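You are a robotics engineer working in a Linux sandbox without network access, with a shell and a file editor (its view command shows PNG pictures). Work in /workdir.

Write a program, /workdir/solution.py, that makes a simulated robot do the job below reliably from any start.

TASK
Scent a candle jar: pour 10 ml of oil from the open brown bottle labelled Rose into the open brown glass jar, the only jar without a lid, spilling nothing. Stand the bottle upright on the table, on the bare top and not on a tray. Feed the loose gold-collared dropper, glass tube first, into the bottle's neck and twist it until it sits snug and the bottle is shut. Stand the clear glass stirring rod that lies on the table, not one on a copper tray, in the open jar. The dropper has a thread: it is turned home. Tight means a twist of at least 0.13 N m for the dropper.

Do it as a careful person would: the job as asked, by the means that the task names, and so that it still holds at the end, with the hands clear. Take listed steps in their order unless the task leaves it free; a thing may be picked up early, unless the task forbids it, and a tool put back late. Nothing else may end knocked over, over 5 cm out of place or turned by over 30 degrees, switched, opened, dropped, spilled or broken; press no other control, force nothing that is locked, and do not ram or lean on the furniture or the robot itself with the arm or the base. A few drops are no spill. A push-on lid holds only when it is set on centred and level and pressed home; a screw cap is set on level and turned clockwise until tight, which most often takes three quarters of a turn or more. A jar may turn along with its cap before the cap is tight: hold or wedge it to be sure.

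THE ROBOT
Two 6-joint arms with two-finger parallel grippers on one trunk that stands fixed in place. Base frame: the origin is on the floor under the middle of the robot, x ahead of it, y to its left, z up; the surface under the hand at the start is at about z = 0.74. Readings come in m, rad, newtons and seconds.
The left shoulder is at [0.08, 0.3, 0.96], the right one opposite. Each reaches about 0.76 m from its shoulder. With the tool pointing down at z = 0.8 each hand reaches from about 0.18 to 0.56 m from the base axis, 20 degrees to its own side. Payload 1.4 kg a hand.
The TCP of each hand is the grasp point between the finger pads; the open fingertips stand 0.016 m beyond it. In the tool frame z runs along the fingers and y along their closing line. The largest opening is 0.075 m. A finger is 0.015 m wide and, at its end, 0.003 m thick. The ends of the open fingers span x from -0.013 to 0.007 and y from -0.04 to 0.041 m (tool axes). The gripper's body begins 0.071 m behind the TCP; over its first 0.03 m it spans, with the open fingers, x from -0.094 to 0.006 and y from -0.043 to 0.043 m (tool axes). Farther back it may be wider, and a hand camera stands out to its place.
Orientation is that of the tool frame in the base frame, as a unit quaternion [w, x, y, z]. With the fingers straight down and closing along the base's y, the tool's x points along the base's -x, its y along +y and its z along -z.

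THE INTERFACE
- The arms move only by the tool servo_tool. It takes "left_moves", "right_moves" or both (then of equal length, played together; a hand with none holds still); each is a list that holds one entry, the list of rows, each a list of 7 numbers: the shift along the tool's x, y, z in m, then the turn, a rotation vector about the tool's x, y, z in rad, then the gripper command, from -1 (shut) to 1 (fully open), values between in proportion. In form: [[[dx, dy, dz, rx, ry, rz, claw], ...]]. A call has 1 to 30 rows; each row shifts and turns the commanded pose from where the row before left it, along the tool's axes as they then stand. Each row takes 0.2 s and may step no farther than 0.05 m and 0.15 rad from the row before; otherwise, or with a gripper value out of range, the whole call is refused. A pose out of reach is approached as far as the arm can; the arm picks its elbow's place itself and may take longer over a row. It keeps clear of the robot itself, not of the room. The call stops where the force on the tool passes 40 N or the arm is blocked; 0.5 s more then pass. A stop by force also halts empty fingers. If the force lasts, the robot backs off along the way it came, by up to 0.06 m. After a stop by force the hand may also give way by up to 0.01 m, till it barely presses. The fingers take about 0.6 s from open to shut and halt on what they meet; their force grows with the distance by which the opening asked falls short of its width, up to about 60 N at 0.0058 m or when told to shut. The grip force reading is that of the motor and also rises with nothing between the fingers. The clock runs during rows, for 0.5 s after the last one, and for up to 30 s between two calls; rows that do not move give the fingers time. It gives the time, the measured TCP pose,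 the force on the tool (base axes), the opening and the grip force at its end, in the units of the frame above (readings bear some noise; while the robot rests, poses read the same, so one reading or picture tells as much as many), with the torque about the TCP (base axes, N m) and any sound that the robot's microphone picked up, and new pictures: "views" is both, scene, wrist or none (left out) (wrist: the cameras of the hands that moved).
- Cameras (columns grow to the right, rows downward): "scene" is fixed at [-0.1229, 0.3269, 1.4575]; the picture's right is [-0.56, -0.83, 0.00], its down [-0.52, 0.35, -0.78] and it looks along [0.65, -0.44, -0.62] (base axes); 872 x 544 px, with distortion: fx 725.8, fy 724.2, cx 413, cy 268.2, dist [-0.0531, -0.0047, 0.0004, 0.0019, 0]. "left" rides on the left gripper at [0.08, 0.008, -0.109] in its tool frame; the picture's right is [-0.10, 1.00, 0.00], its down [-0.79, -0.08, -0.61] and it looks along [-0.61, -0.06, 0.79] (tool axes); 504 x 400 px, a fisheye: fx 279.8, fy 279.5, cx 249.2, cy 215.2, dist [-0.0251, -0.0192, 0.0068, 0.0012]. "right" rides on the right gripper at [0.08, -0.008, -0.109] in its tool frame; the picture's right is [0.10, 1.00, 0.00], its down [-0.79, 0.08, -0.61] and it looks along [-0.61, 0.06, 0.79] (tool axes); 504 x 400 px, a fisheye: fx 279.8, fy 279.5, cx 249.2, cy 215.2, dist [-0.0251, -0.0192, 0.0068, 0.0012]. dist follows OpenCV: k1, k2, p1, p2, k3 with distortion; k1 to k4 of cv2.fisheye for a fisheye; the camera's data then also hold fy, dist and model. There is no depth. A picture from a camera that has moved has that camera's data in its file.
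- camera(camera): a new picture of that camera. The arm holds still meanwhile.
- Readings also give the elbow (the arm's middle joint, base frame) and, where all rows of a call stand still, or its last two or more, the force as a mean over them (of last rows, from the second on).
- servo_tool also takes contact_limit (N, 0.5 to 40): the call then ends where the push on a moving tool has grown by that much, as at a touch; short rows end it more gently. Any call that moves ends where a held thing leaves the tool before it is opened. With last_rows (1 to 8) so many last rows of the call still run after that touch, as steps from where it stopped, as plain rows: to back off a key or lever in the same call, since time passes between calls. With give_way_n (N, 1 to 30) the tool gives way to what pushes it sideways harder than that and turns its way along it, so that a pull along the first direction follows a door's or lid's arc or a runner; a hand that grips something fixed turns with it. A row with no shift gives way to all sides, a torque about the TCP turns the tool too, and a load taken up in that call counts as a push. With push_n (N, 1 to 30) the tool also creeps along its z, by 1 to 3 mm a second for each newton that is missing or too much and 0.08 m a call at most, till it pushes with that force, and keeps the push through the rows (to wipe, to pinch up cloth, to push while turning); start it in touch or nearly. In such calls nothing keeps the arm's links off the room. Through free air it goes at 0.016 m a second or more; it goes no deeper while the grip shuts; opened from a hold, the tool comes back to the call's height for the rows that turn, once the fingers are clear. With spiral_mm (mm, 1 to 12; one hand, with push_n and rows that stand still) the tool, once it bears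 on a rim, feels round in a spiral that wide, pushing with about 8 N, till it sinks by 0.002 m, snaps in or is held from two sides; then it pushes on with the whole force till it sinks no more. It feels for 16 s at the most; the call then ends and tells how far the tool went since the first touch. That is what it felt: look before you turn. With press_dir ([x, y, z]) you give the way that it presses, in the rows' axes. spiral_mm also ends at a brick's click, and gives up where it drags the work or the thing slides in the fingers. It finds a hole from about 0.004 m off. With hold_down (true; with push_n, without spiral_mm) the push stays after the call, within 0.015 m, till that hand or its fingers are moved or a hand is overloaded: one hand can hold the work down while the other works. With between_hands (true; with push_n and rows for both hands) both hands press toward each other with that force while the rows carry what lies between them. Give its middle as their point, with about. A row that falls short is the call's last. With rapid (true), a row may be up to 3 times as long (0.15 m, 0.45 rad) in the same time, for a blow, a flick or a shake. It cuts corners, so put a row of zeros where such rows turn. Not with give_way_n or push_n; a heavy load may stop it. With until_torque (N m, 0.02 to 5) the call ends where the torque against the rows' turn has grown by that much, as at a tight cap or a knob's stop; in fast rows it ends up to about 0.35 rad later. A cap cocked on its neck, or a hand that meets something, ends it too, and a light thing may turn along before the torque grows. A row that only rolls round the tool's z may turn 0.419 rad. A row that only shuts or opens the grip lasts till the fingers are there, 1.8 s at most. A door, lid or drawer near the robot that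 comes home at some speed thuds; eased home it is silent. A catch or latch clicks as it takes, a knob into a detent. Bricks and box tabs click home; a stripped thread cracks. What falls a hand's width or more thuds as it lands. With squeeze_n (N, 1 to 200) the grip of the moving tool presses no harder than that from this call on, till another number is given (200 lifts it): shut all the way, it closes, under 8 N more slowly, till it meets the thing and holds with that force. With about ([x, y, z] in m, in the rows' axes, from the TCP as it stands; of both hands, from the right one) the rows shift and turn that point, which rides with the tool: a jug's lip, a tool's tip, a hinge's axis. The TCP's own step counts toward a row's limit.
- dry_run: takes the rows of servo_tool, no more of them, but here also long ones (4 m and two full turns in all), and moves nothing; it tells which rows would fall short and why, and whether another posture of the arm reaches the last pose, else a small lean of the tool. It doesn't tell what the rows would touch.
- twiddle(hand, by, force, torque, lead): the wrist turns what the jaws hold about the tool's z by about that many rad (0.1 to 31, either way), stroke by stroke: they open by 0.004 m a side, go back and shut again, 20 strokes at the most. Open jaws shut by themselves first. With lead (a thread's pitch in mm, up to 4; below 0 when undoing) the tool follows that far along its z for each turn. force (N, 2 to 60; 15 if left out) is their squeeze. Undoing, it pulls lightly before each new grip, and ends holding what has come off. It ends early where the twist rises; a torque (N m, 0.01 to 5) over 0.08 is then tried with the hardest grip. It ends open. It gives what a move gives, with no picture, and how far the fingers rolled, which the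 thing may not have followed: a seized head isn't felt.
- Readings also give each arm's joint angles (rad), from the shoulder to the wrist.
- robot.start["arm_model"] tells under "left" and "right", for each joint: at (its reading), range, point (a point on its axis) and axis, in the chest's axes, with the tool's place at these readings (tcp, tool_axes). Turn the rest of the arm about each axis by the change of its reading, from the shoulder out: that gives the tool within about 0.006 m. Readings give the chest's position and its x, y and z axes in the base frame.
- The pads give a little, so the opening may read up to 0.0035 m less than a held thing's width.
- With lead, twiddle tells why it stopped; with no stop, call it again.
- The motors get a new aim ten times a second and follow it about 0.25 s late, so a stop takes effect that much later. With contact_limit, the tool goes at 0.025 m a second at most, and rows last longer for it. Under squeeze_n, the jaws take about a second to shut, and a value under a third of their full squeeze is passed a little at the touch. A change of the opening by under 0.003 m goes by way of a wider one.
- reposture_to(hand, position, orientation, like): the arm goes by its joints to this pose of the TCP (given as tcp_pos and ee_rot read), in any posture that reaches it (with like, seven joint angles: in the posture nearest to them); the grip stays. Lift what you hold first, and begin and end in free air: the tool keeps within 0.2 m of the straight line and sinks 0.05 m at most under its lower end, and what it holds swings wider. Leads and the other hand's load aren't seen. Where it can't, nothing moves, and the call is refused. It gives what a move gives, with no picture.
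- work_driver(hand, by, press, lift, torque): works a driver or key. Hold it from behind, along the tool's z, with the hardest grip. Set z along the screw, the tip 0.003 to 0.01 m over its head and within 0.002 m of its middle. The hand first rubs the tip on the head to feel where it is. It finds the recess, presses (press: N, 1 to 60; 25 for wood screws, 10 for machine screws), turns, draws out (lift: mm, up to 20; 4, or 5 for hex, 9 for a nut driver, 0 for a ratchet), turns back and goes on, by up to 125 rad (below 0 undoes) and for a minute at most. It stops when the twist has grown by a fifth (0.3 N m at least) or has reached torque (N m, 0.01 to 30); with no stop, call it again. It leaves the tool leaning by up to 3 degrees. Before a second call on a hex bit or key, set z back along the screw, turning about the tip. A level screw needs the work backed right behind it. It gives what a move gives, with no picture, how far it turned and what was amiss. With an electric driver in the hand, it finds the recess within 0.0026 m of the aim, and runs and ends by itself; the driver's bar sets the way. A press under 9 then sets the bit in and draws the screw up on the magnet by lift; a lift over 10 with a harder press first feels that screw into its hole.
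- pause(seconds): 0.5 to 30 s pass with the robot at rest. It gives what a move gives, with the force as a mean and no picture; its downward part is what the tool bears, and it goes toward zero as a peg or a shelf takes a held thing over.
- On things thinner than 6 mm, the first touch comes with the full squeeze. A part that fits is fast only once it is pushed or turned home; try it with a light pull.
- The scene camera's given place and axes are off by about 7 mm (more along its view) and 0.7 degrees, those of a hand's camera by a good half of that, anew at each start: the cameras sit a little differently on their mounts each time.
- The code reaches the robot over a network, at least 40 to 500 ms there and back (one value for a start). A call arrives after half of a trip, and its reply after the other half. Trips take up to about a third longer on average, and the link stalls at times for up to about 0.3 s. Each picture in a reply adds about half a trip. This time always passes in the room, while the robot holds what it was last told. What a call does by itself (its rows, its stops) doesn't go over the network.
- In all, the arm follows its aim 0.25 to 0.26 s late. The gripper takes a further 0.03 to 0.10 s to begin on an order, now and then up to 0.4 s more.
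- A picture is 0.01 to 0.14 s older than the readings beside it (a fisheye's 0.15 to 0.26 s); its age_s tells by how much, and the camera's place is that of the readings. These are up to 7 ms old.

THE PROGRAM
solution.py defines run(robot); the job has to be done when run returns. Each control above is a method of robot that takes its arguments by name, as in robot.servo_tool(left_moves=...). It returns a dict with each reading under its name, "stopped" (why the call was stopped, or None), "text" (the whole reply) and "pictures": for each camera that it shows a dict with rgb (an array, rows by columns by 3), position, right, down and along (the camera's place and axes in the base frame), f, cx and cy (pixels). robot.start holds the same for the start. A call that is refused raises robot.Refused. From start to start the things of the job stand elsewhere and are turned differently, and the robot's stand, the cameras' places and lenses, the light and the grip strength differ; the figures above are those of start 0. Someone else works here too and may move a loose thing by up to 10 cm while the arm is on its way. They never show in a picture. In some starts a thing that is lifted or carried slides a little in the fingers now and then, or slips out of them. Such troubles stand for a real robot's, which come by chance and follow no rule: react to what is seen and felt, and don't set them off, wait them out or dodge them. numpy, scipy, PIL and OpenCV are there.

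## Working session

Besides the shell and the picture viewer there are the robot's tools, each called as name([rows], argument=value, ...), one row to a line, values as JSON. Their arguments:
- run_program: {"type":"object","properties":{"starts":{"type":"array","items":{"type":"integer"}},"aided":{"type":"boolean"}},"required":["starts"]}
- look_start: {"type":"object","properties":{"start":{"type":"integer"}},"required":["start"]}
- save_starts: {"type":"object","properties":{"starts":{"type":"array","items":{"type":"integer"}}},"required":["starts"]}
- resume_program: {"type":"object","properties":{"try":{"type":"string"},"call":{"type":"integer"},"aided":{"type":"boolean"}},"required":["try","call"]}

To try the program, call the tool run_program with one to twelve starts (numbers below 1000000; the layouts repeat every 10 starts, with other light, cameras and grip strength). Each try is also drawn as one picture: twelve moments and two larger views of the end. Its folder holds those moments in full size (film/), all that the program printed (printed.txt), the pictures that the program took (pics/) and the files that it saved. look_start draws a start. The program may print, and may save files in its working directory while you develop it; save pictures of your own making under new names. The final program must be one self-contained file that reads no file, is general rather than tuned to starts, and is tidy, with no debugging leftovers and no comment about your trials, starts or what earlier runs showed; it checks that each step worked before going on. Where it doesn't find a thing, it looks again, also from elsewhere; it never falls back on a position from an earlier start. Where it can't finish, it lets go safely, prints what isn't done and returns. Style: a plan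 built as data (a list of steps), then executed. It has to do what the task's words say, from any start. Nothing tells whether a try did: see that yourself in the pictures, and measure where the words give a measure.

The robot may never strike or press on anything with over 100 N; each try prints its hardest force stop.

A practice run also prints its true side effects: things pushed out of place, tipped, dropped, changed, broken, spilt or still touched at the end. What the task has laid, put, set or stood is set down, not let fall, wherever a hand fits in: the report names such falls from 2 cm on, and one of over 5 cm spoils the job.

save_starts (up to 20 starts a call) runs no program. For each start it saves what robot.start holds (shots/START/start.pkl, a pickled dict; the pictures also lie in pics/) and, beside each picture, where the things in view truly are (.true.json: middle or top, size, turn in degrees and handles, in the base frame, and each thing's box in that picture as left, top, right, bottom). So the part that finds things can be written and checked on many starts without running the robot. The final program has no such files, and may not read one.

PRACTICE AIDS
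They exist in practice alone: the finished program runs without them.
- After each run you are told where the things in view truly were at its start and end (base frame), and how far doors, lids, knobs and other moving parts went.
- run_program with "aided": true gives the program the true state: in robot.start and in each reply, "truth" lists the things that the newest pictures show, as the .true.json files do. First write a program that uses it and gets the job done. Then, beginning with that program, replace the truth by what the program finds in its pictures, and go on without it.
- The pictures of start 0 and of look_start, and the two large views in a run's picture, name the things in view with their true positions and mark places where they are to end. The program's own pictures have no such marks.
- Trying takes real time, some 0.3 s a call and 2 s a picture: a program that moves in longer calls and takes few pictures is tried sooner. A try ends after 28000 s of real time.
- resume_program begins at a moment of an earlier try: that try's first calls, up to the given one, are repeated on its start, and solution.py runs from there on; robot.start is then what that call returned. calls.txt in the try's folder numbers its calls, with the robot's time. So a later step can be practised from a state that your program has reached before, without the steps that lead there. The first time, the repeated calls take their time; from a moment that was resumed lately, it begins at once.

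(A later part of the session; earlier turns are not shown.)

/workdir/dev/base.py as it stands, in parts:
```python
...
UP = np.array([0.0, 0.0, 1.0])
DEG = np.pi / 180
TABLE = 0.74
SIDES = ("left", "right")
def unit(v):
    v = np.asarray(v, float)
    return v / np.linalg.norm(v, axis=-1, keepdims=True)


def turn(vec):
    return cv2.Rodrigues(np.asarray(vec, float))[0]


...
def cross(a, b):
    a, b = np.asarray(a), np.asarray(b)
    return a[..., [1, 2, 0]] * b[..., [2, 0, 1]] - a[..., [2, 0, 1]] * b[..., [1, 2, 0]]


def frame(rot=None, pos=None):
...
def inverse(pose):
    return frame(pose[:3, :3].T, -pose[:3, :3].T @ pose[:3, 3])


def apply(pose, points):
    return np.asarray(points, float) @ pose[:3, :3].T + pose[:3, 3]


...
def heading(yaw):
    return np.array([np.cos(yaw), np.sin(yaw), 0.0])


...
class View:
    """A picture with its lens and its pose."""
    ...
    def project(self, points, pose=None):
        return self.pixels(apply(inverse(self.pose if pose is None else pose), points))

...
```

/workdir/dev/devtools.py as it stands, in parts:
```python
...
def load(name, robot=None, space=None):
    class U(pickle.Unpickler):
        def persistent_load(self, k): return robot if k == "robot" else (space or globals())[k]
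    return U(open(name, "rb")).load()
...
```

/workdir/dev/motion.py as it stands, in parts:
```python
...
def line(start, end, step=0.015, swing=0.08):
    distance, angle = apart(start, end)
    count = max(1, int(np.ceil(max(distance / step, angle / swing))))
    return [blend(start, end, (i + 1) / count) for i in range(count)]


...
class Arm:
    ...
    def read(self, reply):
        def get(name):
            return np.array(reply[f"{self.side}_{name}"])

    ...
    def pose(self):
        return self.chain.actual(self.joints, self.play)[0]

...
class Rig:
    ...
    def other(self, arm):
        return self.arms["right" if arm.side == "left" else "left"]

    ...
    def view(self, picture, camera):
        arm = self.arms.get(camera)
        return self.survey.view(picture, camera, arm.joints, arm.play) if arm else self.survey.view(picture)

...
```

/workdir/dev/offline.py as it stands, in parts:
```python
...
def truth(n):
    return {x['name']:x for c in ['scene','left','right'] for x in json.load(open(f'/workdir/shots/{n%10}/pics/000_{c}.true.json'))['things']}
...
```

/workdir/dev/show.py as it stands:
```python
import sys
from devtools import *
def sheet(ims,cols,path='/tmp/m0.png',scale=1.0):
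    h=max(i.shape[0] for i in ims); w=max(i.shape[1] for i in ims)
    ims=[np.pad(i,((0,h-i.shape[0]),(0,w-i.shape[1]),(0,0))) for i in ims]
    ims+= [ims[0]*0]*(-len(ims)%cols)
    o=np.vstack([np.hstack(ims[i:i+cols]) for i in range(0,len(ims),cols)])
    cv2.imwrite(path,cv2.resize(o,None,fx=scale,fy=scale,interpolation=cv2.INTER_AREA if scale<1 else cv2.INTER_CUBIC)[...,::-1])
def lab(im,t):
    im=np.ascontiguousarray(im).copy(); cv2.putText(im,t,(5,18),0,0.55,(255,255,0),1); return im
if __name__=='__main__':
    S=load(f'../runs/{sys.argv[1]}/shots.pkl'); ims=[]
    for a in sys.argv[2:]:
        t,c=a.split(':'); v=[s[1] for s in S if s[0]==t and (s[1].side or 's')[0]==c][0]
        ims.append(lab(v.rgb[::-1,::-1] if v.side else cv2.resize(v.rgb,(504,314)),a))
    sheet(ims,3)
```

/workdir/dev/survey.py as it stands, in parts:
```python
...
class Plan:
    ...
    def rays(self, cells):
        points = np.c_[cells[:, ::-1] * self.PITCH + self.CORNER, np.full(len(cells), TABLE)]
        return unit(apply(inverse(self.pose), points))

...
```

View /workdir/start0/pics/000_scene.png

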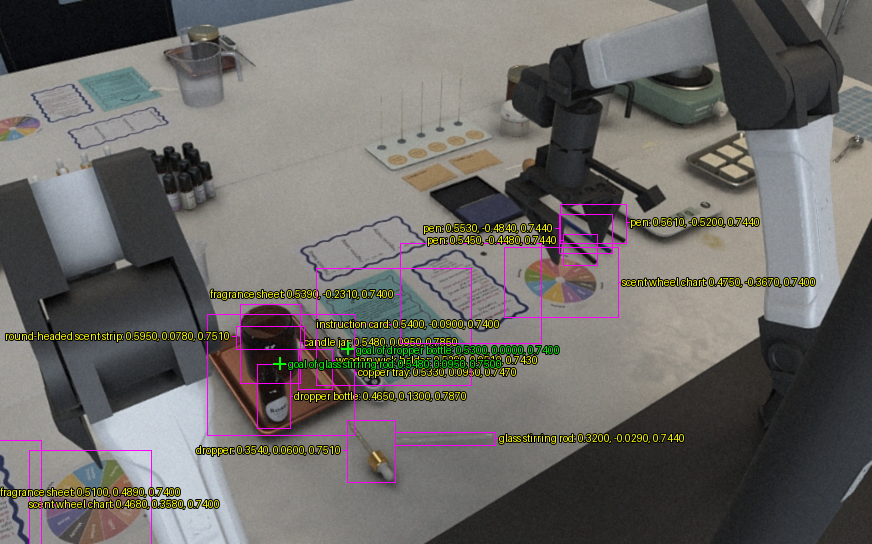

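```bash
cd /workdir/dev; ls /tmp/*.views; OMP_NUM_THREADS=1 python3 show.py 005_start3 pre:l at:l up:l t50:l t70:l t70:r; python3 - <<'E'
import json
for n in range(10):
    T={x['name']:x for c in ['scene','left','right'] for x in json.load(open(f'/workdir/shots/{n}/pics/000_{c}.true.json'))['things']}
    print(n,[(k[:8],[round(v,3) for v in T[k]['centre']],T[k].get('yaw')) for k in ['dropper bottle','candle jar','dropper','glass stirring rod'] if k in T])
T=json.load(open(f'/workdir/shots/0/pics/000_scene.true.json'))
for t in T['things']: print(t['name'],t.get('centre',t.get('top')),t['size'],t.get('yaw'))
E
```

```text
/tmp/006_start0.views
/tmp/006_start1.views
/tmp/006_start14.views
/tmp/006_start2.views
/tmp/006_start3.views
/tmp/006_start5.views
/tmp/006_start6.views
/tmp/006_start8.views
0 [('dropper ', [0.465, 0.13, 0.787], -90.0), ('candle j', [0.548, 0.095, 0.785], -50.0), ('dropper', [0.354, 0.06, 0.751], -90.0), ('glass st', [0.32, -0.029, 0.744], -119.0)]
1 [('dropper ', [0.466, 0.192, 0.787], -90.0), ('candle j', [0.548, 0.195, 0.785], -50.0), ('dropper', [0.354, 0.16, 0.751], -90.0), ('glass st', [0.379, -0.063, 0.744], -123.0)]
2 [('dropper ', [0.515, 0.23, 0.787], -90.0), ('candle j', [0.598, 0.195, 0.785], -50.0), ('dropper', [0.404, 0.16, 0.751], -90.0), ('glass st', [0.372, -0.031, 0.744], -111.0)]
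3 [('dropper ', [0.518, 0.032, 0.787], -64.0), ('candle j', [0.598, 0.045, 0.785], -50.0), ('dropper', [0.404, 0.01, 0.751], -90.0), ('glass st', [0.402, -0.117, 0.744], 79.0)]
4 [('dropper ', [0.465, 0.13, 0.787], -90.0), ('candle j', [0.548, 0.095, 0.785], -50.0), ('dropper', [0.354, 0.06, 0.751], -90.0), ('glass st', [0.374, -0.172, 0.744], -115.0)]
5 [('dropper ', [0.467, 0.117, 0.787], 78.0), ('candle j', [0.548, 0.095, 0.785], -50.0), ('dropper', [0.354, 0.06, 0.751], -90.0), ('glass st', [0.307, -0.096, 0.744], 90.0)]
6 [('dropper ', [0.465, 0.13, 0.787], -90.0), ('candle j', [0.548, 0.095, 0.785], -50.0), ('dropper', [0.354, 0.06, 0.751], -90.0), ('glass st', [0.271, -0.198, 0.744], 156.0)]
7 [('dropper ', [0.466, 0.103, 0.787], -71.0), ('candle j', [0.548, 0.095, 0.785], -50.0), ('dropper', [0.354, 0.06, 0.751], -90.0), ('glass st', [0.354, -0.055, 0.744], -58.0)]
8 [('dropper ', [0.47, 0.07, 0.787], -20.0), ('candle j', [0.548, 0.045, 0.785], -50.0), ('dropper', [0.354, 0.01, 0.751], -90.0), ('glass st', [0.321, -0.087, 0.744], -99.0)]
9 [('dropper ', [0.465, 0.13, 0.787], -90.0), ('candle j', [0.548, 0.095, 0.785], -50.0), ('dropper', [0.354, 0.06, 0.751], -90.0), ('glass st', [0.328, -0.023, 0.744], 149.0)]
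dropper bottle [0.465, 0.13, 0.787] [0.033, 0.033, 0.09] -90.0
candle jar [0.548, 0.095, 0.785] [0.072, 0.072, 0.086] -50.0
white table [0.53, 0.0, 0.74] [2.2, 0.78] -90.0
glass stirring rod [0.32, -0.029, 0.744] [0.124, 0.008, 0.008] -119.0Traceback (most recent call last):
  File "<stdin>", line 6, in <module>
KeyError: 'size'
```

View /tmp/m0.png

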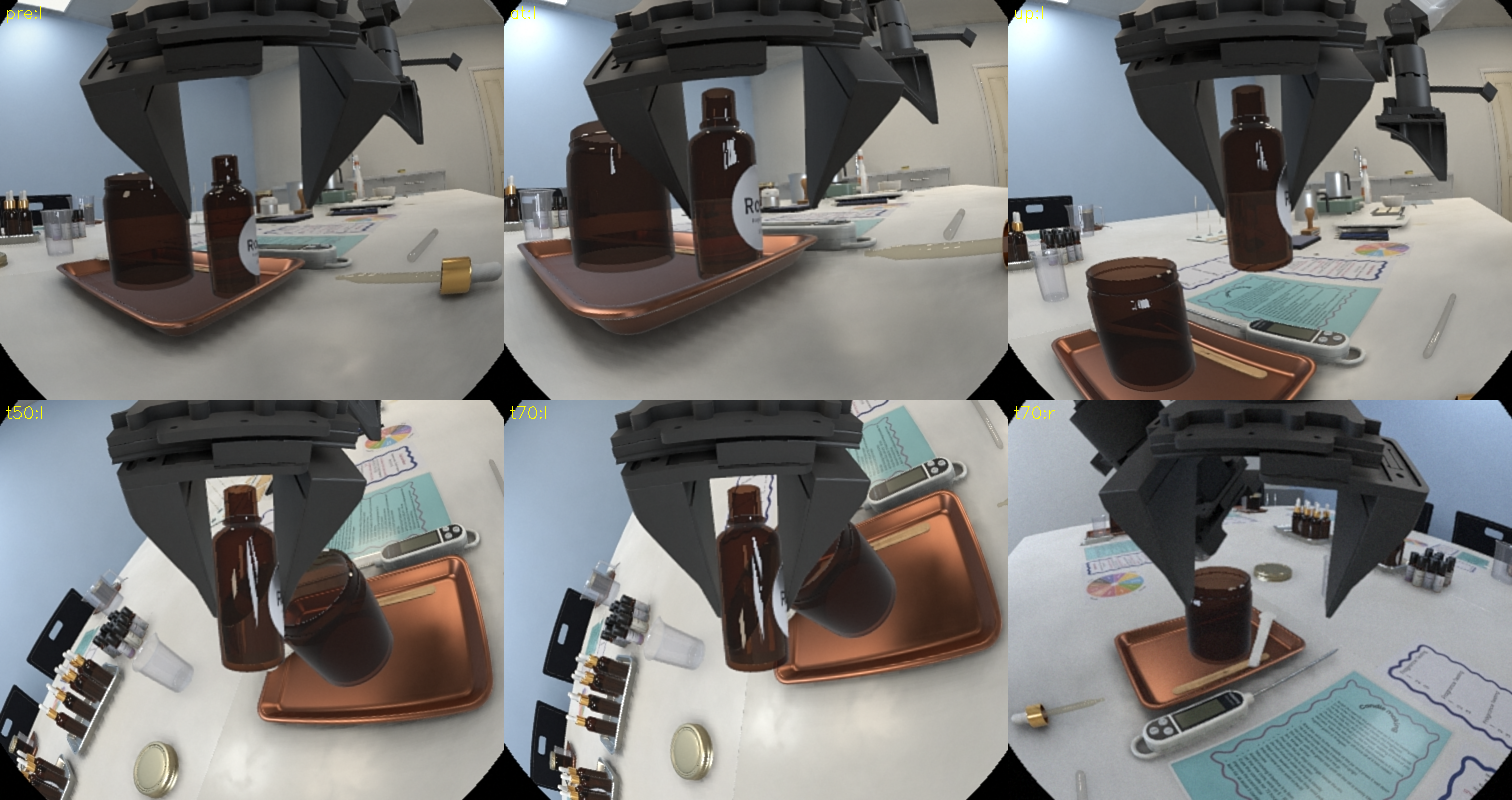

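```bash
cd /workdir/dev; export OMP_NUM_THREADS=1; python3 - <<'E'
from offline import *
for f in sorted(glob.glob('/tmp/006*.views')):
    V=load(f); print(f,''.join((v.side or 's')[0] for v in V))
st=pickle.load(open('/workdir/shots/0/start.pkl','rb'))
a=Arm('left',st); print(a.chain.low,a.chain.high,a.chain.rest); print(a.chain.points,a.chain.axes)
T=json.load(open(f'/workdir/shots/3/pics/000_scene.true.json'))
for t in T['things']: print(t['name'],t.get('centre',t.get('top')),t.get('size'),end='; ')
E
cat ../runs/005_start3/calls.txt | head -5; ls ../runs/005_start3
```

```text
/tmp/006_start0.views slrlrlrlrlrlrlrlll
/tmp/006_start1.views slrlrlrlrlrlrlrlll
/tmp/006_start14.views slrlrlrlrlrlrlr
/tmp/006_start2.views slrlrlrlrlrlrlrlll
/tmp/006_start3.views slrlrlrlrlrlrlrlll
/tmp/006_start5.views slrlrlrlrlrlrlr
/tmp/006_start6.views slrlrlrlrlrlrlrlll
/tmp/006_start8.views slrlrlrlrlrlrlrlll
[-2.5831 -1.5359  0.0349 -1.5359  0.0349 -2.0595] [3.0194 2.0595 3.0543 1.5359 3.1067 2.0595] [ 0.0063  0.4648  1.6261  1.0456  1.5785 -0.0049]
[[0.0601 0.3001 0.9191]
 [0.0801 0.2999 0.96  ]
 [0.1984 0.2992 1.196 ]
 [0.4409 0.2977 1.1263]
 [0.4807 0.2974 1.0525]
 [0.4414 0.298  1.017 ]] [[ 0.      0.     -1.    ]
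 [ 0.0063  1.      0.    ]
 [ 0.0063  1.      0.    ]
 [ 0.0063  1.      0.    ]
 [ 1.     -0.0063  0.0052]
 [-0.0052 -0.0076  1.    ]]
dropper bottle [0.518, 0.032, 0.787] [0.033, 0.033, 0.09]; candle jar [0.598, 0.045, 0.785] [0.072, 0.072, 0.086]; white table [0.58, -0.05, 0.74] [2.2, 0.78]; glass stirring rod [0.402, -0.117, 0.744] [0.124, 0.008, 0.008]; scent wheel chart [0.518, 0.308, 0.74] None; scent wheel chart [0.525, -0.417, 0.74] None; fragrance sheet [0.589, -0.281, 0.74] None; fragrance sheet [0.56, 0.439, 0.74] None; instruction card [0.59, -0.14, 0.74] [0.138, 0.213, 0.001]; hold button [0.497, -0.054, 0.758] None; power button [0.487, -0.049, 0.758] None; unit button [0.497, -0.044, 0.758] None; pen [0.595, -0.498, 0.744] [0.142, 0.008, 0.009]; probe thermometer [0.582, -0.046, 0.749] [0.243, 0.027, 0.017]; dropper [0.404, 0.01, 0.751] [0.021, 0.021, 0.105]; pen [0.603, -0.534, 0.744] [0.142, 0.008, 0.009]; 1 1.7 s servo_tool
2 4.5 s servo_tool
3 7.5 s servo_tool
4 11.0 s servo_tool
5 14.8 s servo_tool
cal.ck
calls.txt
film
film.png
pics
printed.txt
shots.pkl
solution.py
tilt.ck
```

```bash
cd /workdir/dev; export OMP_NUM_THREADS=1; python3 - <<'E'
from offline import *
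ims=[]
for n in (0,2,8):
    V=load(f'/tmp/006_start{n}.views')
    ims+=[lab(v.rgb[::-1,::-1],f'{n}') for v in V[-2:]+[V[-5]]]
sheet(ims,3)
E
```

```text
(no output)
```

View /tmp/m0.png

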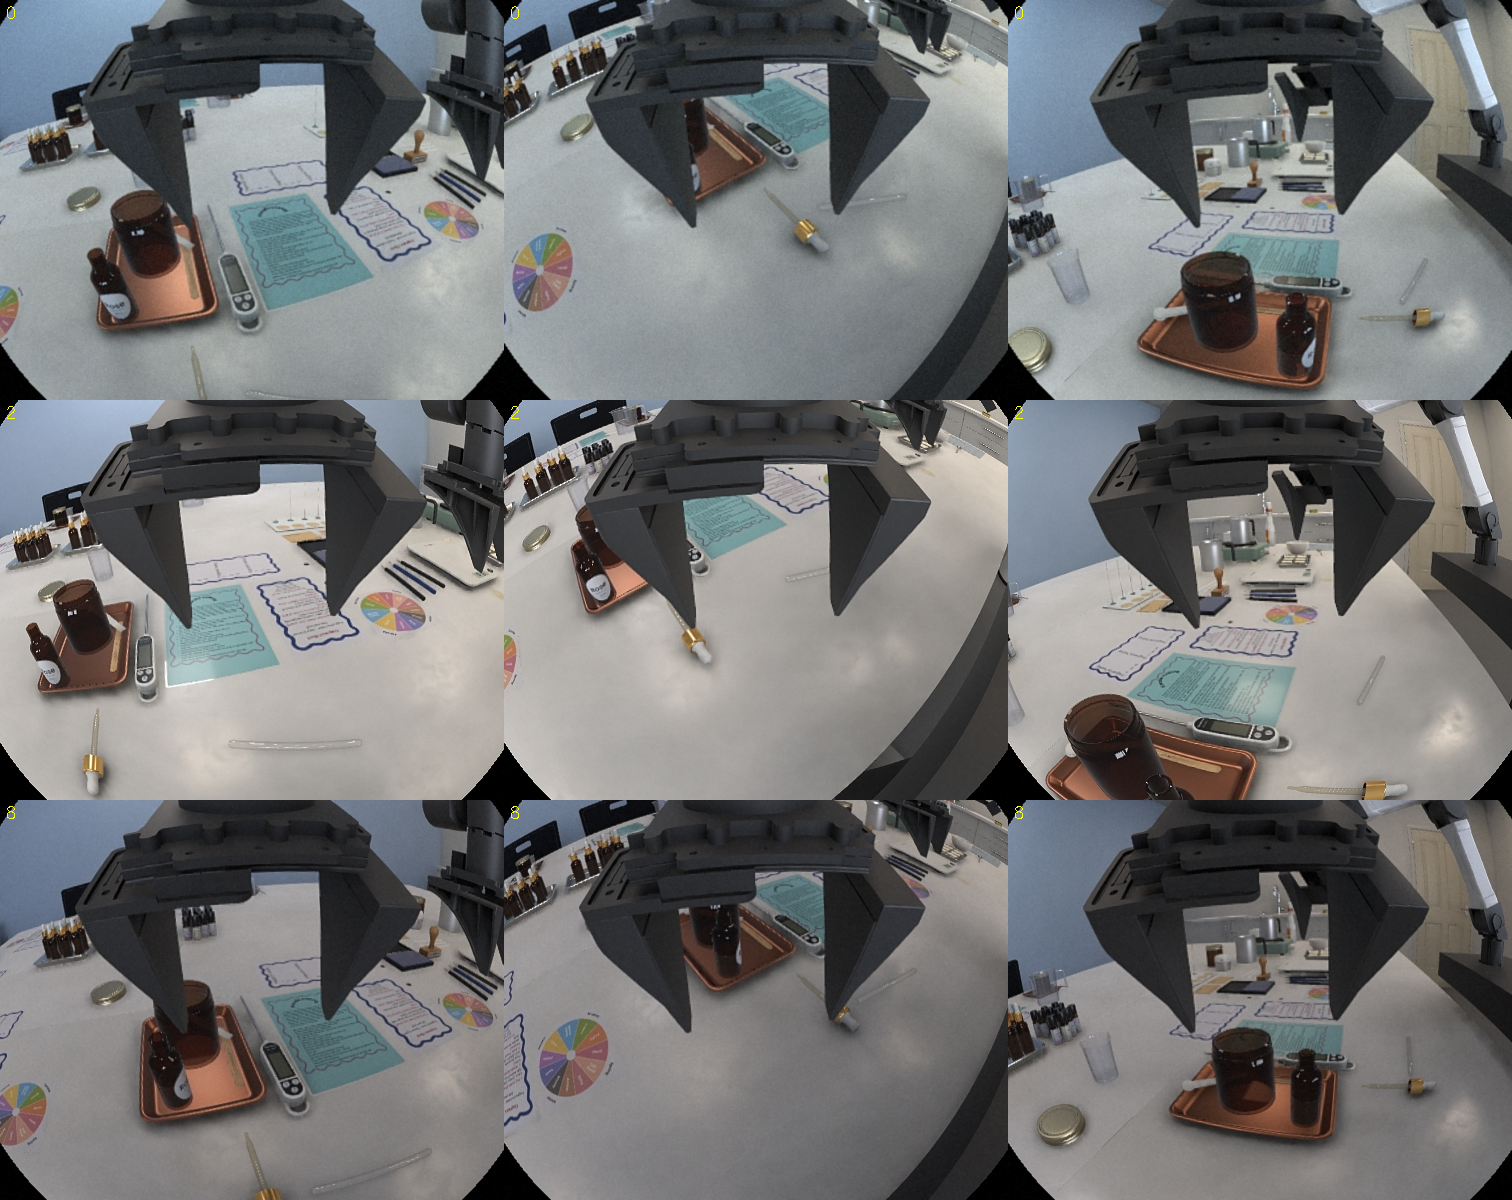

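```bash
cd /workdir/dev; export OMP_NUM_THREADS=1; cat > vision.py <<'E'
from motion import *  # DEV


def sample(image, pixels):
    """The image's values at the pixels; zero outside it."""
    flat = np.asarray(pixels, np.float32).reshape(-1, 2)
    rows = np.resize(flat, (len(flat) // 1024 + 1, 1024, 2))
    values = cv2.remap(image, rows, None, cv2.INTER_LINEAR)
    return values.reshape(-1, *image.shape[2:])[:len(flat)].reshape(*np.shape(pixels)[:-1], *image.shape[2:])


def cover(view, bodies, grow=0):
    """Marks the pixels that convex bodies, each given by its corners, take up."""
    mask = np.zeros(view.rgb.shape[:2], np.uint8)
    for corners in bodies:
        pixels = np.clip(view.project(corners), -2000, 2000)
        cv2.fillConvexPoly(mask, cv2.convexHull(np.round(pixels * 16).astype(np.int32)), 1, shift=4)
    return cv2.dilate(mask, np.ones((2 * grow + 1, 2 * grow + 1))) > 0


def hand_bodies(opening):
    """Convex pieces of the gripper in the tool frame, as its own camera sees them."""
    tip = [[0.005, 0, 0.016], [0.005, 0.0045, 0.016]]
    waist = [[0.006, 0, -0.02], [0.006, 0.0145, -0.02]]
    root = [[0.006, 0.0255, -0.045], [0.006, 0.028, -0.062], [0.006, 0.02, -0.075], [0.006, 0, -0.075]]
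    back = [[-0.055, 0, -0.06], [-0.013, 0, 0.008]]
    finger = [np.array(corners) + [0, opening / 2, 0] for corners in (tip + waist + back, waist + root + back)]
    body = [[0.006, y, z] for y in (-0.045, 0, 0.045) for z in (-0.0645, -0.11)]
    return [*finger, *(corners * [1, -1, 1] for corners in finger), np.array(body)]


def ramp(value, low, high):
    return np.clip((value - low) / (high - low), 0, 1)


def develop(view, opening=None):
    """Adds to a view which of its pixels see past the hand, and its colours as shares of the table's."""
    view.free = np.ones(view.rgb.shape[:2], bool)
    if view.side:
        lit = cv2.morphologyEx(view.rgb.max(-1), cv2.MORPH_CLOSE, np.ones((9, 9))) > 3
        view.free = (cv2.erode(lit.astype(np.uint8), np.ones((7, 7))) > 0) & ~cover(
            view, [apply(view.tool, body) for body in hand_bodies(opening)], 2)
    colours = view.rgb[::4, ::4][view.free[::4, ::4]].astype(np.float32)
    light = colours[colours.sum(1) > np.percentile(colours.sum(1), 40)]
    view.colour = (view.rgb / np.median(light, axis=0)).astype(np.float32)
    return view


def brown(view):
    red, green, blue = cv2.GaussianBlur(view.colour, (0, 0), 1.2).transpose(2, 0, 1) + 0.02
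    return ramp(green, 0.36, 0.26) * ramp(red, 0.58, 0.42) * ramp(2 * red / (green + blue), 1.12, 1.35)


def gold(view):
    red, green, blue = cv2.GaussianBlur(view.colour, (0, 0), 1.2).transpose(2, 0, 1) + 0.02
    return ramp(green / blue, 1.25, 1.6) * ramp(red / green, 1.6, 1.45) * ramp(red / green, 1.05, 1.15) * ramp(green, 0.25, 0.35)
E
python3 - <<'E'
from offline import *
from vision import *
ims=[]
def ov(v):
    im=v.rgb.copy(); e=cv2.morphologyEx(v.free.astype(np.uint8),cv2.MORPH_GRADIENT,np.ones((2,2)))>0; im[e]=(0,255,0)
    m=np.dstack([brown(v)*255,gold(v)*255,v.rgb[...,1]*0.6]).astype(np.uint8)
    return [im[::-1,::-1],m[::-1,::-1]]
S=load('../runs/005_start3/shots.pkl'); up=[s[1] for s in S if s[0]=='up'][0]
a=[ov(develop(load(f'/tmp/006_start{n}.views')[k],0.075)) for n,k in ((0,-5),(8,-2))]+[ov(develop(up,0.031))]
sheet([x[0] for x in a]+[x[1] for x in a],3)
E
```

```text
(no output)
```

View /tmp/m0.png

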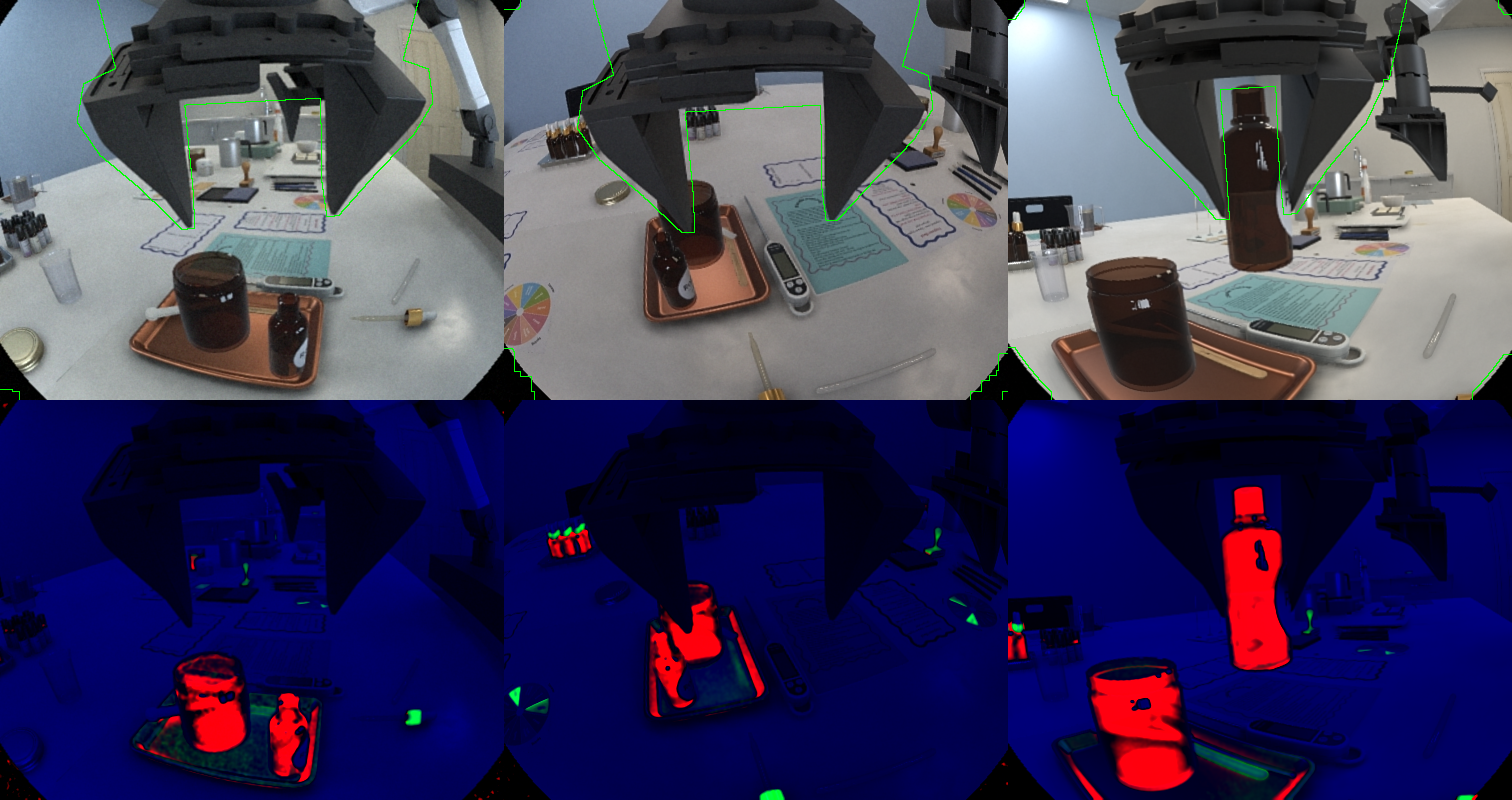

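```bash
cd /workdir/dev; export OMP_NUM_THREADS=1; python3 - <<'E'
from offline import *
for n in (0,2,3,8,11,15):
  st=pickle.load(open(f'/workdir/shots/{n}/start.pkl','rb'))
  for s in SIDES:
    v=View(st['pictures'][s]); g=cv2.medianBlur(v.rgb.max(-1),5); m=(g>25).astype(np.uint8); m[:250]=1
    c=np.argwhere((cv2.morphologyEx(m,cv2.MORPH_GRADIENT,np.ones((3,3)))>0))[:,::-1]; c=c[(c[:,1]>255)]; r=np.linalg.norm(c-[251.5,199.5],axis=1); c=c[r>250]
    f=least_squares(lambda p:np.linalg.norm(c-p[:2],axis=1)-p[2],[252,200,280],loss='cauchy'); print(n,s,f.x.round(1),v.centre,end=' | ')
  print()
E
cat >> vision.py <<'E'


class Solid:
    """A body of revolution about its z axis; the profile lists (height, radius) from its foot up."""

    def __init__(self, profile):
        self.profile = np.array(profile, float)
        self.radius, self.height = self.profile[:, 1].max(), self.profile[-1, 0]

    def rings(self, pose, count=24):
        around = np.array([heading(angle) for angle in np.linspace(0, 2 * np.pi, count, endpoint=False)])
        return apply(pose, self.profile[:, None, 1:] * around + self.profile[:, None, :1] * UP)

    def mask(self, view, pose, grow=0):
        rings = self.rings(pose)
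        steps = np.concatenate([np.linspace(low, high, 4) for low, high in zip(rings, rings[1:])])
        return cover(view, np.concatenate([steps[:-1], steps[1:]], 1), grow)

    def outline(self, view, pose, spacing=0.0015):
        """Points of the silhouette in the solid's frame, their pixels, and the outward ways in the picture."""
        eye = apply(inverse(pose), view.pose[:3, 3])
        away, bearing = np.hypot(*eye[:2]), np.arctan2(eye[1], eye[0])
        corners = np.vstack([self.profile[0] * [1, 0], self.profile, self.profile[-1] * [1, 0]])
        faces = unit(np.diff(corners, axis=0))
        lit = ((corners[1:, 1] * faces[:, 0] + (eye[2] - corners[1:, 0]) * faces[:, 1]) / (away * faces[:, 0] + 1e-9))
        lit = np.arccos(np.clip(lit, -1, 1))
        knots = np.c_[np.repeat(self.profile, 2, 0), np.repeat(lit, 2)[1:-1]]
        runs = []
        for start, end in zip(knots, knots[1:]):
            count = int(round(np.linalg.norm((end - start) * [1, 1, start[1]]) / spacing))
            runs += [start + np.outer([(i + 0.5) / count, (i + 0.51) / count], end - start) for i in range(count)]
        if not runs:
            return np.zeros((0, 3)), np.zeros((0, 2)), np.zeros((0, 2))
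        height, radius, angle = np.concatenate([runs, np.array(runs)[:, ::-1] * [1, 1, -1]]).transpose(2, 0, 1)
        points = np.dstack([radius * np.cos(bearing + angle), radius * np.sin(bearing + angle), height])
        pixels, ahead = view.project(apply(pose, points)).transpose(1, 0, 2)
        outward = unit(ahead - pixels)[:, ::-1] * [-1, 1]
        clear = (view.free & ~self.mask(view, pose)).astype(np.float32)
        keep = (sample(clear, pixels + 2.5 * outward) > 0.9) & (sample(view.free.astype(np.float32), pixels - 2 * outward) > 0.9)
        return points[keep, 0], pixels[keep], outward[keep]

    def balls(self, pose):
        heights = np.linspace(self.profile[0, 0] + 0.004, self.height - 0.004, 10)
        return np.c_[apply(pose, heights[:, None] * UP), np.interp(heights, *self.profile.T)]


JAR = Solid([(0, 0.033), (0.004, 0.036), (0.069, 0.036), (0.073, 0.0335), (0.0855, 0.0335)])
BOTTLE = Solid([(0, 0.015), (0.002, 0.0165), (0.061, 0.0165), (0.066, 0.014), (0.0695, 0.009), (0.074, 0.0092),
                (0.0745, 0.0078), (0.0895, 0.0078)])
FOOT = TABLE + 0.002


def darkness(view):
    red, green, blue = cv2.GaussianBlur(view.colour, (0, 0), 1.2).transpose(2, 0, 1) + 0.02
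    return ramp(red + green, 0.85, 0.45) * (0.4 + 0.6 * ramp(2 * red / (green + blue), 1.05, 1.25))


def grid(middle, reach, pitch):
    xs, ys = (np.arange(centre - span, centre + span, pitch) for centre, span in zip(middle[:2], np.broadcast_to(reach, 2)))
    return np.stack(np.meshgrid(xs, ys, middle[2], indexing="ij"), -1).reshape(-1, 3)


def find_standing(solid, views, spots, behind=()):
    """Of the spots, the one where the dark solid best explains the views; and how well, from 0 to 1."""
    heights = np.linspace(0.1, 0.92, 8) * solid.height
    radii = np.interp(heights, *solid.profile.T)
    inner = np.vstack([np.c_[heights, share * radii] for share in (-0.65, 0, 0.65)])
    outer = np.vstack([np.c_[heights, sign * (radii + 0.005)] for sign in (-1, 1)])
    sums, counts = np.zeros((2, len(spots))), np.zeros((2, len(spots)))
    for view in views:
        free = np.logical_and.reduce([view.free] + [~other.mask(view, pose, 2) for other, pose in behind])
        layers = np.dstack([darkness(view) * free, free]).astype(np.float32)
        sight = spots - view.pose[:3, 3]
        across, weight = unit(cross(UP, sight)), np.minimum(1, 0.3 / np.linalg.norm(sight, axis=1))
        for k, marks in enumerate((inner, outer)):
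            points = spots[:, None] + marks[:, :1] * UP + marks[:, 1:] * across[:, None]
            if k:
                past = spots + (solid.height + 0.004) * UP + (solid.profile[-1, 1] + 0.004) * cross(across, UP)
                points = np.concatenate([points, np.repeat(past[:, None], 4, 1)], 1)
            dark, seen = sample(layers, view.project(points)).mean(1).T
            sums[k] += weight * dark
            counts[k] += weight * seen
    score = (sums[0] / (counts[0] + 1e-3) - sums[1] / (counts[1] + 1e-3)) * ramp(counts.min(0), 0, 0.5 * len(views) ** 0.5)
    return frame(None, spots[score.argmax()]), float(score.max())


def dark_edge(view):
    return view.colour.mean(-1)


def fit(parts, views, pose, spread, reaches=(8, 5, 3, 3)):
    """Moves a body onto the edges of its parts, each a solid and a picture that is lower inside it than outside.

    Gives the pose and the share of the outline that lies on edges."""
    spread, change, agreed = np.asarray(spread), np.zeros(6), 0.0
    layers = [(solid, view, cv2.GaussianBlur(layer(view), (0, 0), 0.7)) for solid, layer in parts for view in views]

    def placed(change):
        return frame(turn(change[:3] * spread[:3]) @ pose[:3, :3], pose[:3, 3] + change[3:] * spread[3:])

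    def misses(change):
        return np.concatenate([np.sum((view.project(apply(placed(change), points)) - edges) * outward, 1)
                               for view, points, edges, outward in marks])

    for reach in reaches:
        marks, total, offsets = [], 0, np.arange(-reach - 1, reach + 1.01, 0.25)
        for solid, view, layer in layers:
            points, pixels, outward = solid.outline(view, placed(change))
            if len(points):
                values = sample(layer, pixels[:, None] + offsets[:, None] * outward[:, None])
                rise = values[:, 8:] - values[:, :-8]
                best = (rise * np.exp(-0.5 * (offsets[4:-4] / reach) ** 2)).argmax(1)
                good = (rise.max(1) > 0.03) & (best > 0) & (best < rise.shape[1] - 1)
                marks.append((view, points[good], (pixels + offsets[4 + best, None] * outward)[good], outward[good]))
                total += len(points)
        if total < 15:
            return pose, 0.0
        for _ in range(3):
            weight = 0.7 / np.sqrt(1 + (misses(change) / (0.25 * reach)) ** 2)
            change = least_squares(lambda change: np.r_[misses(change) * weight, change], change, max_nfev=3).x
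        agreed = np.sum(abs(misses(change)) < 1.2) / total
    return placed(change), float(agreed)


STANDING = [0.3 * DEG, 0.3 * DEG, 0, 0.02, 0.02, 0.003]
E
python3 - <<'E'
import re
s=open('/workdir/dev/vision.py').read()
a=s.index('def brown'); b=s.index('def gold'); s=s[:a]+s[b:]
s=s.replace("(-0.0645, -0.11)","(-0.0705, -0.11)")
open('/workdir/dev/vision.py','w').write(s)
E
cat > vt.py <<'E'
from offline import *
from vision import *
import time
def crop(v,items,size=330,zoom=None,flip=True):
    px=np.vstack([v.project(s.rings(p)).reshape(-1,2) for s,p in items]); c=(px.min(0)+px.max(0))/2; z=zoom or size/(np.ptp(px,axis=0).max()+16)
    s=-z if (v.side and flip) else z; M=np.array([[s,0,size/2-s*c[0]],[0,s,size/2-s*c[1]]])
    im=cv2.warpAffine((255*(v.rgb/255)**0.7).astype(np.uint8),M,(size,size),flags=cv2.INTER_CUBIC)
    for so,p in items:
        for q in so.outline(v,p)[1]@M[:,:2].T+M[:,2]: cv2.circle(im,tuple(np.round(q).astype(int).tolist()),0,(0,255,0),1 if size<400 else 2)
    return im
E
python3 - <<'E'
from vt import *
ims=[]
for n in (0,1,2,3,5,6,8,14):
    V=[develop(v,0.075) for v in load(f'/tmp/006_start{n}.views')]; L=[v for v in V if v.side=='left'][-6:]; T=truth(n); t=time.time()
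    sp=grid([0.48,0.08,FOOT],[0.24,0.3],0.006)
    j,sj=find_standing(JAR,L,sp); j,aj=fit([(JAR,dark_edge)],L,j,STANDING)
    b,sb=find_standing(BOTTLE,L,sp,[(JAR,j)]); b,ab=fit([(BOTTLE,dark_edge)],L,b,STANDING)
    print(n,np.round([sj,aj,sb,ab,time.time()-t],2),(j[:3,3]-T['candle jar']['centre']+0.043*UP)*1000,(b[:3,3]-T['dropper bottle']['centre']+0.045*UP)*1000)
    if n in(0,2,3): ims+=[crop(v,[(JAR,j),(BOTTLE,b)]) for v in L[:3]+L[4:5]]
sheet(ims,4)
E
```

```text
0 left [217.3 116.1 346.5] [249.2 215.2] | 0 right [248.2 313.4 254.3] [249.2 215.2] | 
2 left [236.5 241.4 273.8] [249.2 215.2] | 2 right [248.5 353.8 245.7] [249.2 215.2] | 
3 left [248.7 329.3 250.3] [249.2 215.2] | 3 right [249.1 356.2 245.6] [249.2 215.2] | 
8 left [218.6  71.8 382.8] [249.2 215.2] | 8 right [247.9 328.1 250.4] [249.2 215.2] | 
11 left [249.2 329.4 251.3] [249.2 215.2] | 11 right [ 390.7 -682.2 1074.9] [249.2 215.2] | 
15 left [236.2 243.  273.6] [249.2 215.2] | 15 right [244.7 250.2 276.8] [249.2 215.2] | 
0 [0.77 0.78 0.62 0.72 1.  ] [-4.0409  6.0922 -0.2979] [-4.732   5.8514  0.8419]
1 [0.64 0.75 0.54 0.68 0.84] [-2.1372  6.2154 -1.2916] [-2.8807  6.1311 -0.0952]
2 [0.74 0.72 0.55 0.69 0.96] [3.7238 9.1841 0.1415] [3.0252 8.1356 0.8875]
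3 [0.74 0.84 0.59 0.66 1.21] [10.4795 14.5372  0.2497] [10.479  12.3274  0.3719]
5 [0.79 0.75 0.72 0.69 0.85] [-6.7173 -5.9691 -0.3119] [-7.4249 -4.639  -0.3355]
6 [0.85 0.74 0.65 0.75 0.85] [ 8.4373  4.7953 -0.4856] [7.6208 4.6085 0.9003]
8 [0.67 0.69 0.75 0.74 0.78] [-2.7399  0.286  -1.3166] [-2.7514  0.1339 -0.4194]
14 [0.81 0.68 0.73 0.69 0.84] [-22.6536   5.1387  -1.2712] [-24.222    2.5296  -1.7908]
```

View /tmp/m0.png

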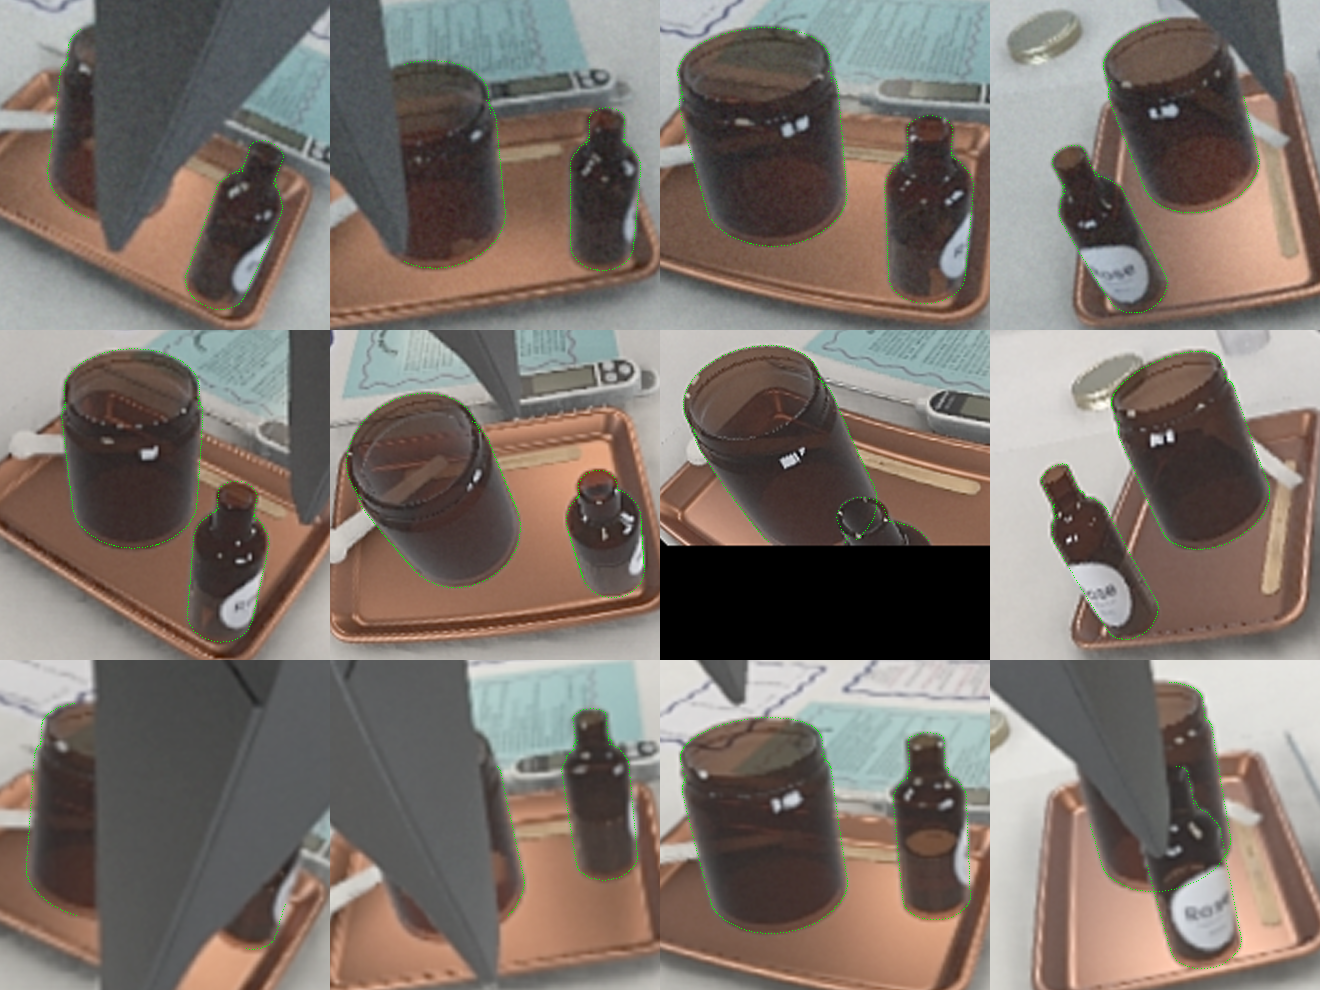

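```bash
cd /workdir/dev; export OMP_NUM_THREADS=1; cat >> vt.py <<'E'
def unroll(v,pose,h0,h1,r,ppm=8,gamma=0.7,solid=None):
    a=pose[:3,2]; s=unit(cross(pose[:3,3]-v.pose[:3,3],a)); H=np.arange(h1,h0,-0.001/ppm); X=np.arange(-r,r,0.001/ppm)
    P=pose[:3,3]+H[:,None,None]*a+X[None,:,None]*s
    im=cv2.remap((255*(v.rgb/255)**gamma).astype(np.uint8),v.project(P).astype(np.float32),None,cv2.INTER_CUBIC)
    for h in range(int(np.ceil(h0*200))*5,int(h1*1000),5):
        y=int((h1*1000-h)*ppm); cv2.line(im,(0,y),(8,y),(255,255,0))
        if h%10==0: cv2.putText(im,str(h),(10,y+4),0,0.4,(255,255,0))
    for x in range(-40,41,5): cv2.line(im,(int((r*1000+x)*ppm),0),(int((r*1000+x)*ppm),8),(255,255,0))
    if solid is not None:
        pts,px,_=solid.outline(v,pose); n=cross(a,s); rays=v.rays(px); Q=v.pose[:3,3]+rays*(((pose[:3,3]-v.pose[:3,3])@n)/(rays@n))[:,None]-pose[:3,3]
        for q in Q: cv2.circle(im,(int((q@s+r)*1000*ppm),int((h1-q@a)*1000*ppm)),1,(0,255,0),-1)
    return im
def axis_pose(p,a):
    a=unit(a); x=unit(cross(a,[0.1,0.2,1.0] if abs(a[2])<0.7 else [0,1.0,0])); return frame(np.column_stack([x,cross(a,x),a]),p)
E
python3 - <<'E'
from vt import *
S=load('../runs/005_start3/shots.pkl'); g=lambda t:[s[1] for s in S if s[0]==t][0]
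pre=develop(g('pre'),0.06); at=develop(g('at'),0.06); up=develop(g('up'),0.031)
sp=grid([0.5,0.05,FOOT],0.08,0.003)
b,s=find_standing(BOTTLE,[pre],sp); print(b[:3,3],s); b,s=fit([(BOTTLE,dark_edge)],[pre],b,STANDING); print(b[:3,3],s)
b2,s=fit([(BOTTLE,dark_edge)],[at],b,STANDING); print(b2[:3,3],s)
b3,s=fit([(BOTTLE,dark_edge)],[up],up.tool@inverse(at.tool)@b2,[.05,.05,.05,.005,.005,.005],(14,8,5,3,3)); print(b3[:3,3],b3[:3,2],s)
ims=[unroll(at,b2,-0.008,0.1,0.022,solid=BOTTLE,gamma=0.55),unroll(up,b3,-0.008,0.1,0.022,solid=BOTTLE,gamma=0.55)]
V=[develop(v,0.075) for v in load(f'/tmp/006_start2.views')]; W=[develop(v,0.075) for v in load(f'/tmp/006_start3.views')]
for v in (V[-2],W[-1],W[-2],pre):
    sp=grid([0.36,0.08,TABLE+0.0105],0.12,0.002); sc=sample(cv2.blur(gold(v),(15,15)),v.project(sp)); p=sp[sc>0.8*sc.max()].mean(0); print(p)
    ims.append(unroll(v,axis_pose(p,[-1,0,0]),-0.078,0.038,0.016))
sheet(ims,6)
E
```

```text
[0.525 0.051 0.742] 0.8203698706065118
[0.5295 0.0446 0.7411] 0.8045977011494253
[0.53   0.0394 0.7418] 0.609271523178808
[0.523  0.0429 0.8384] [ 0.0343 -0.0643  0.9973] 0.2727272727272727
[0.3879 0.1647 0.7505]
[0.3944 0.0207 0.7505]
[0.3964 0.0193 0.7505]
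[0.3937 0.0219 0.7505]
```

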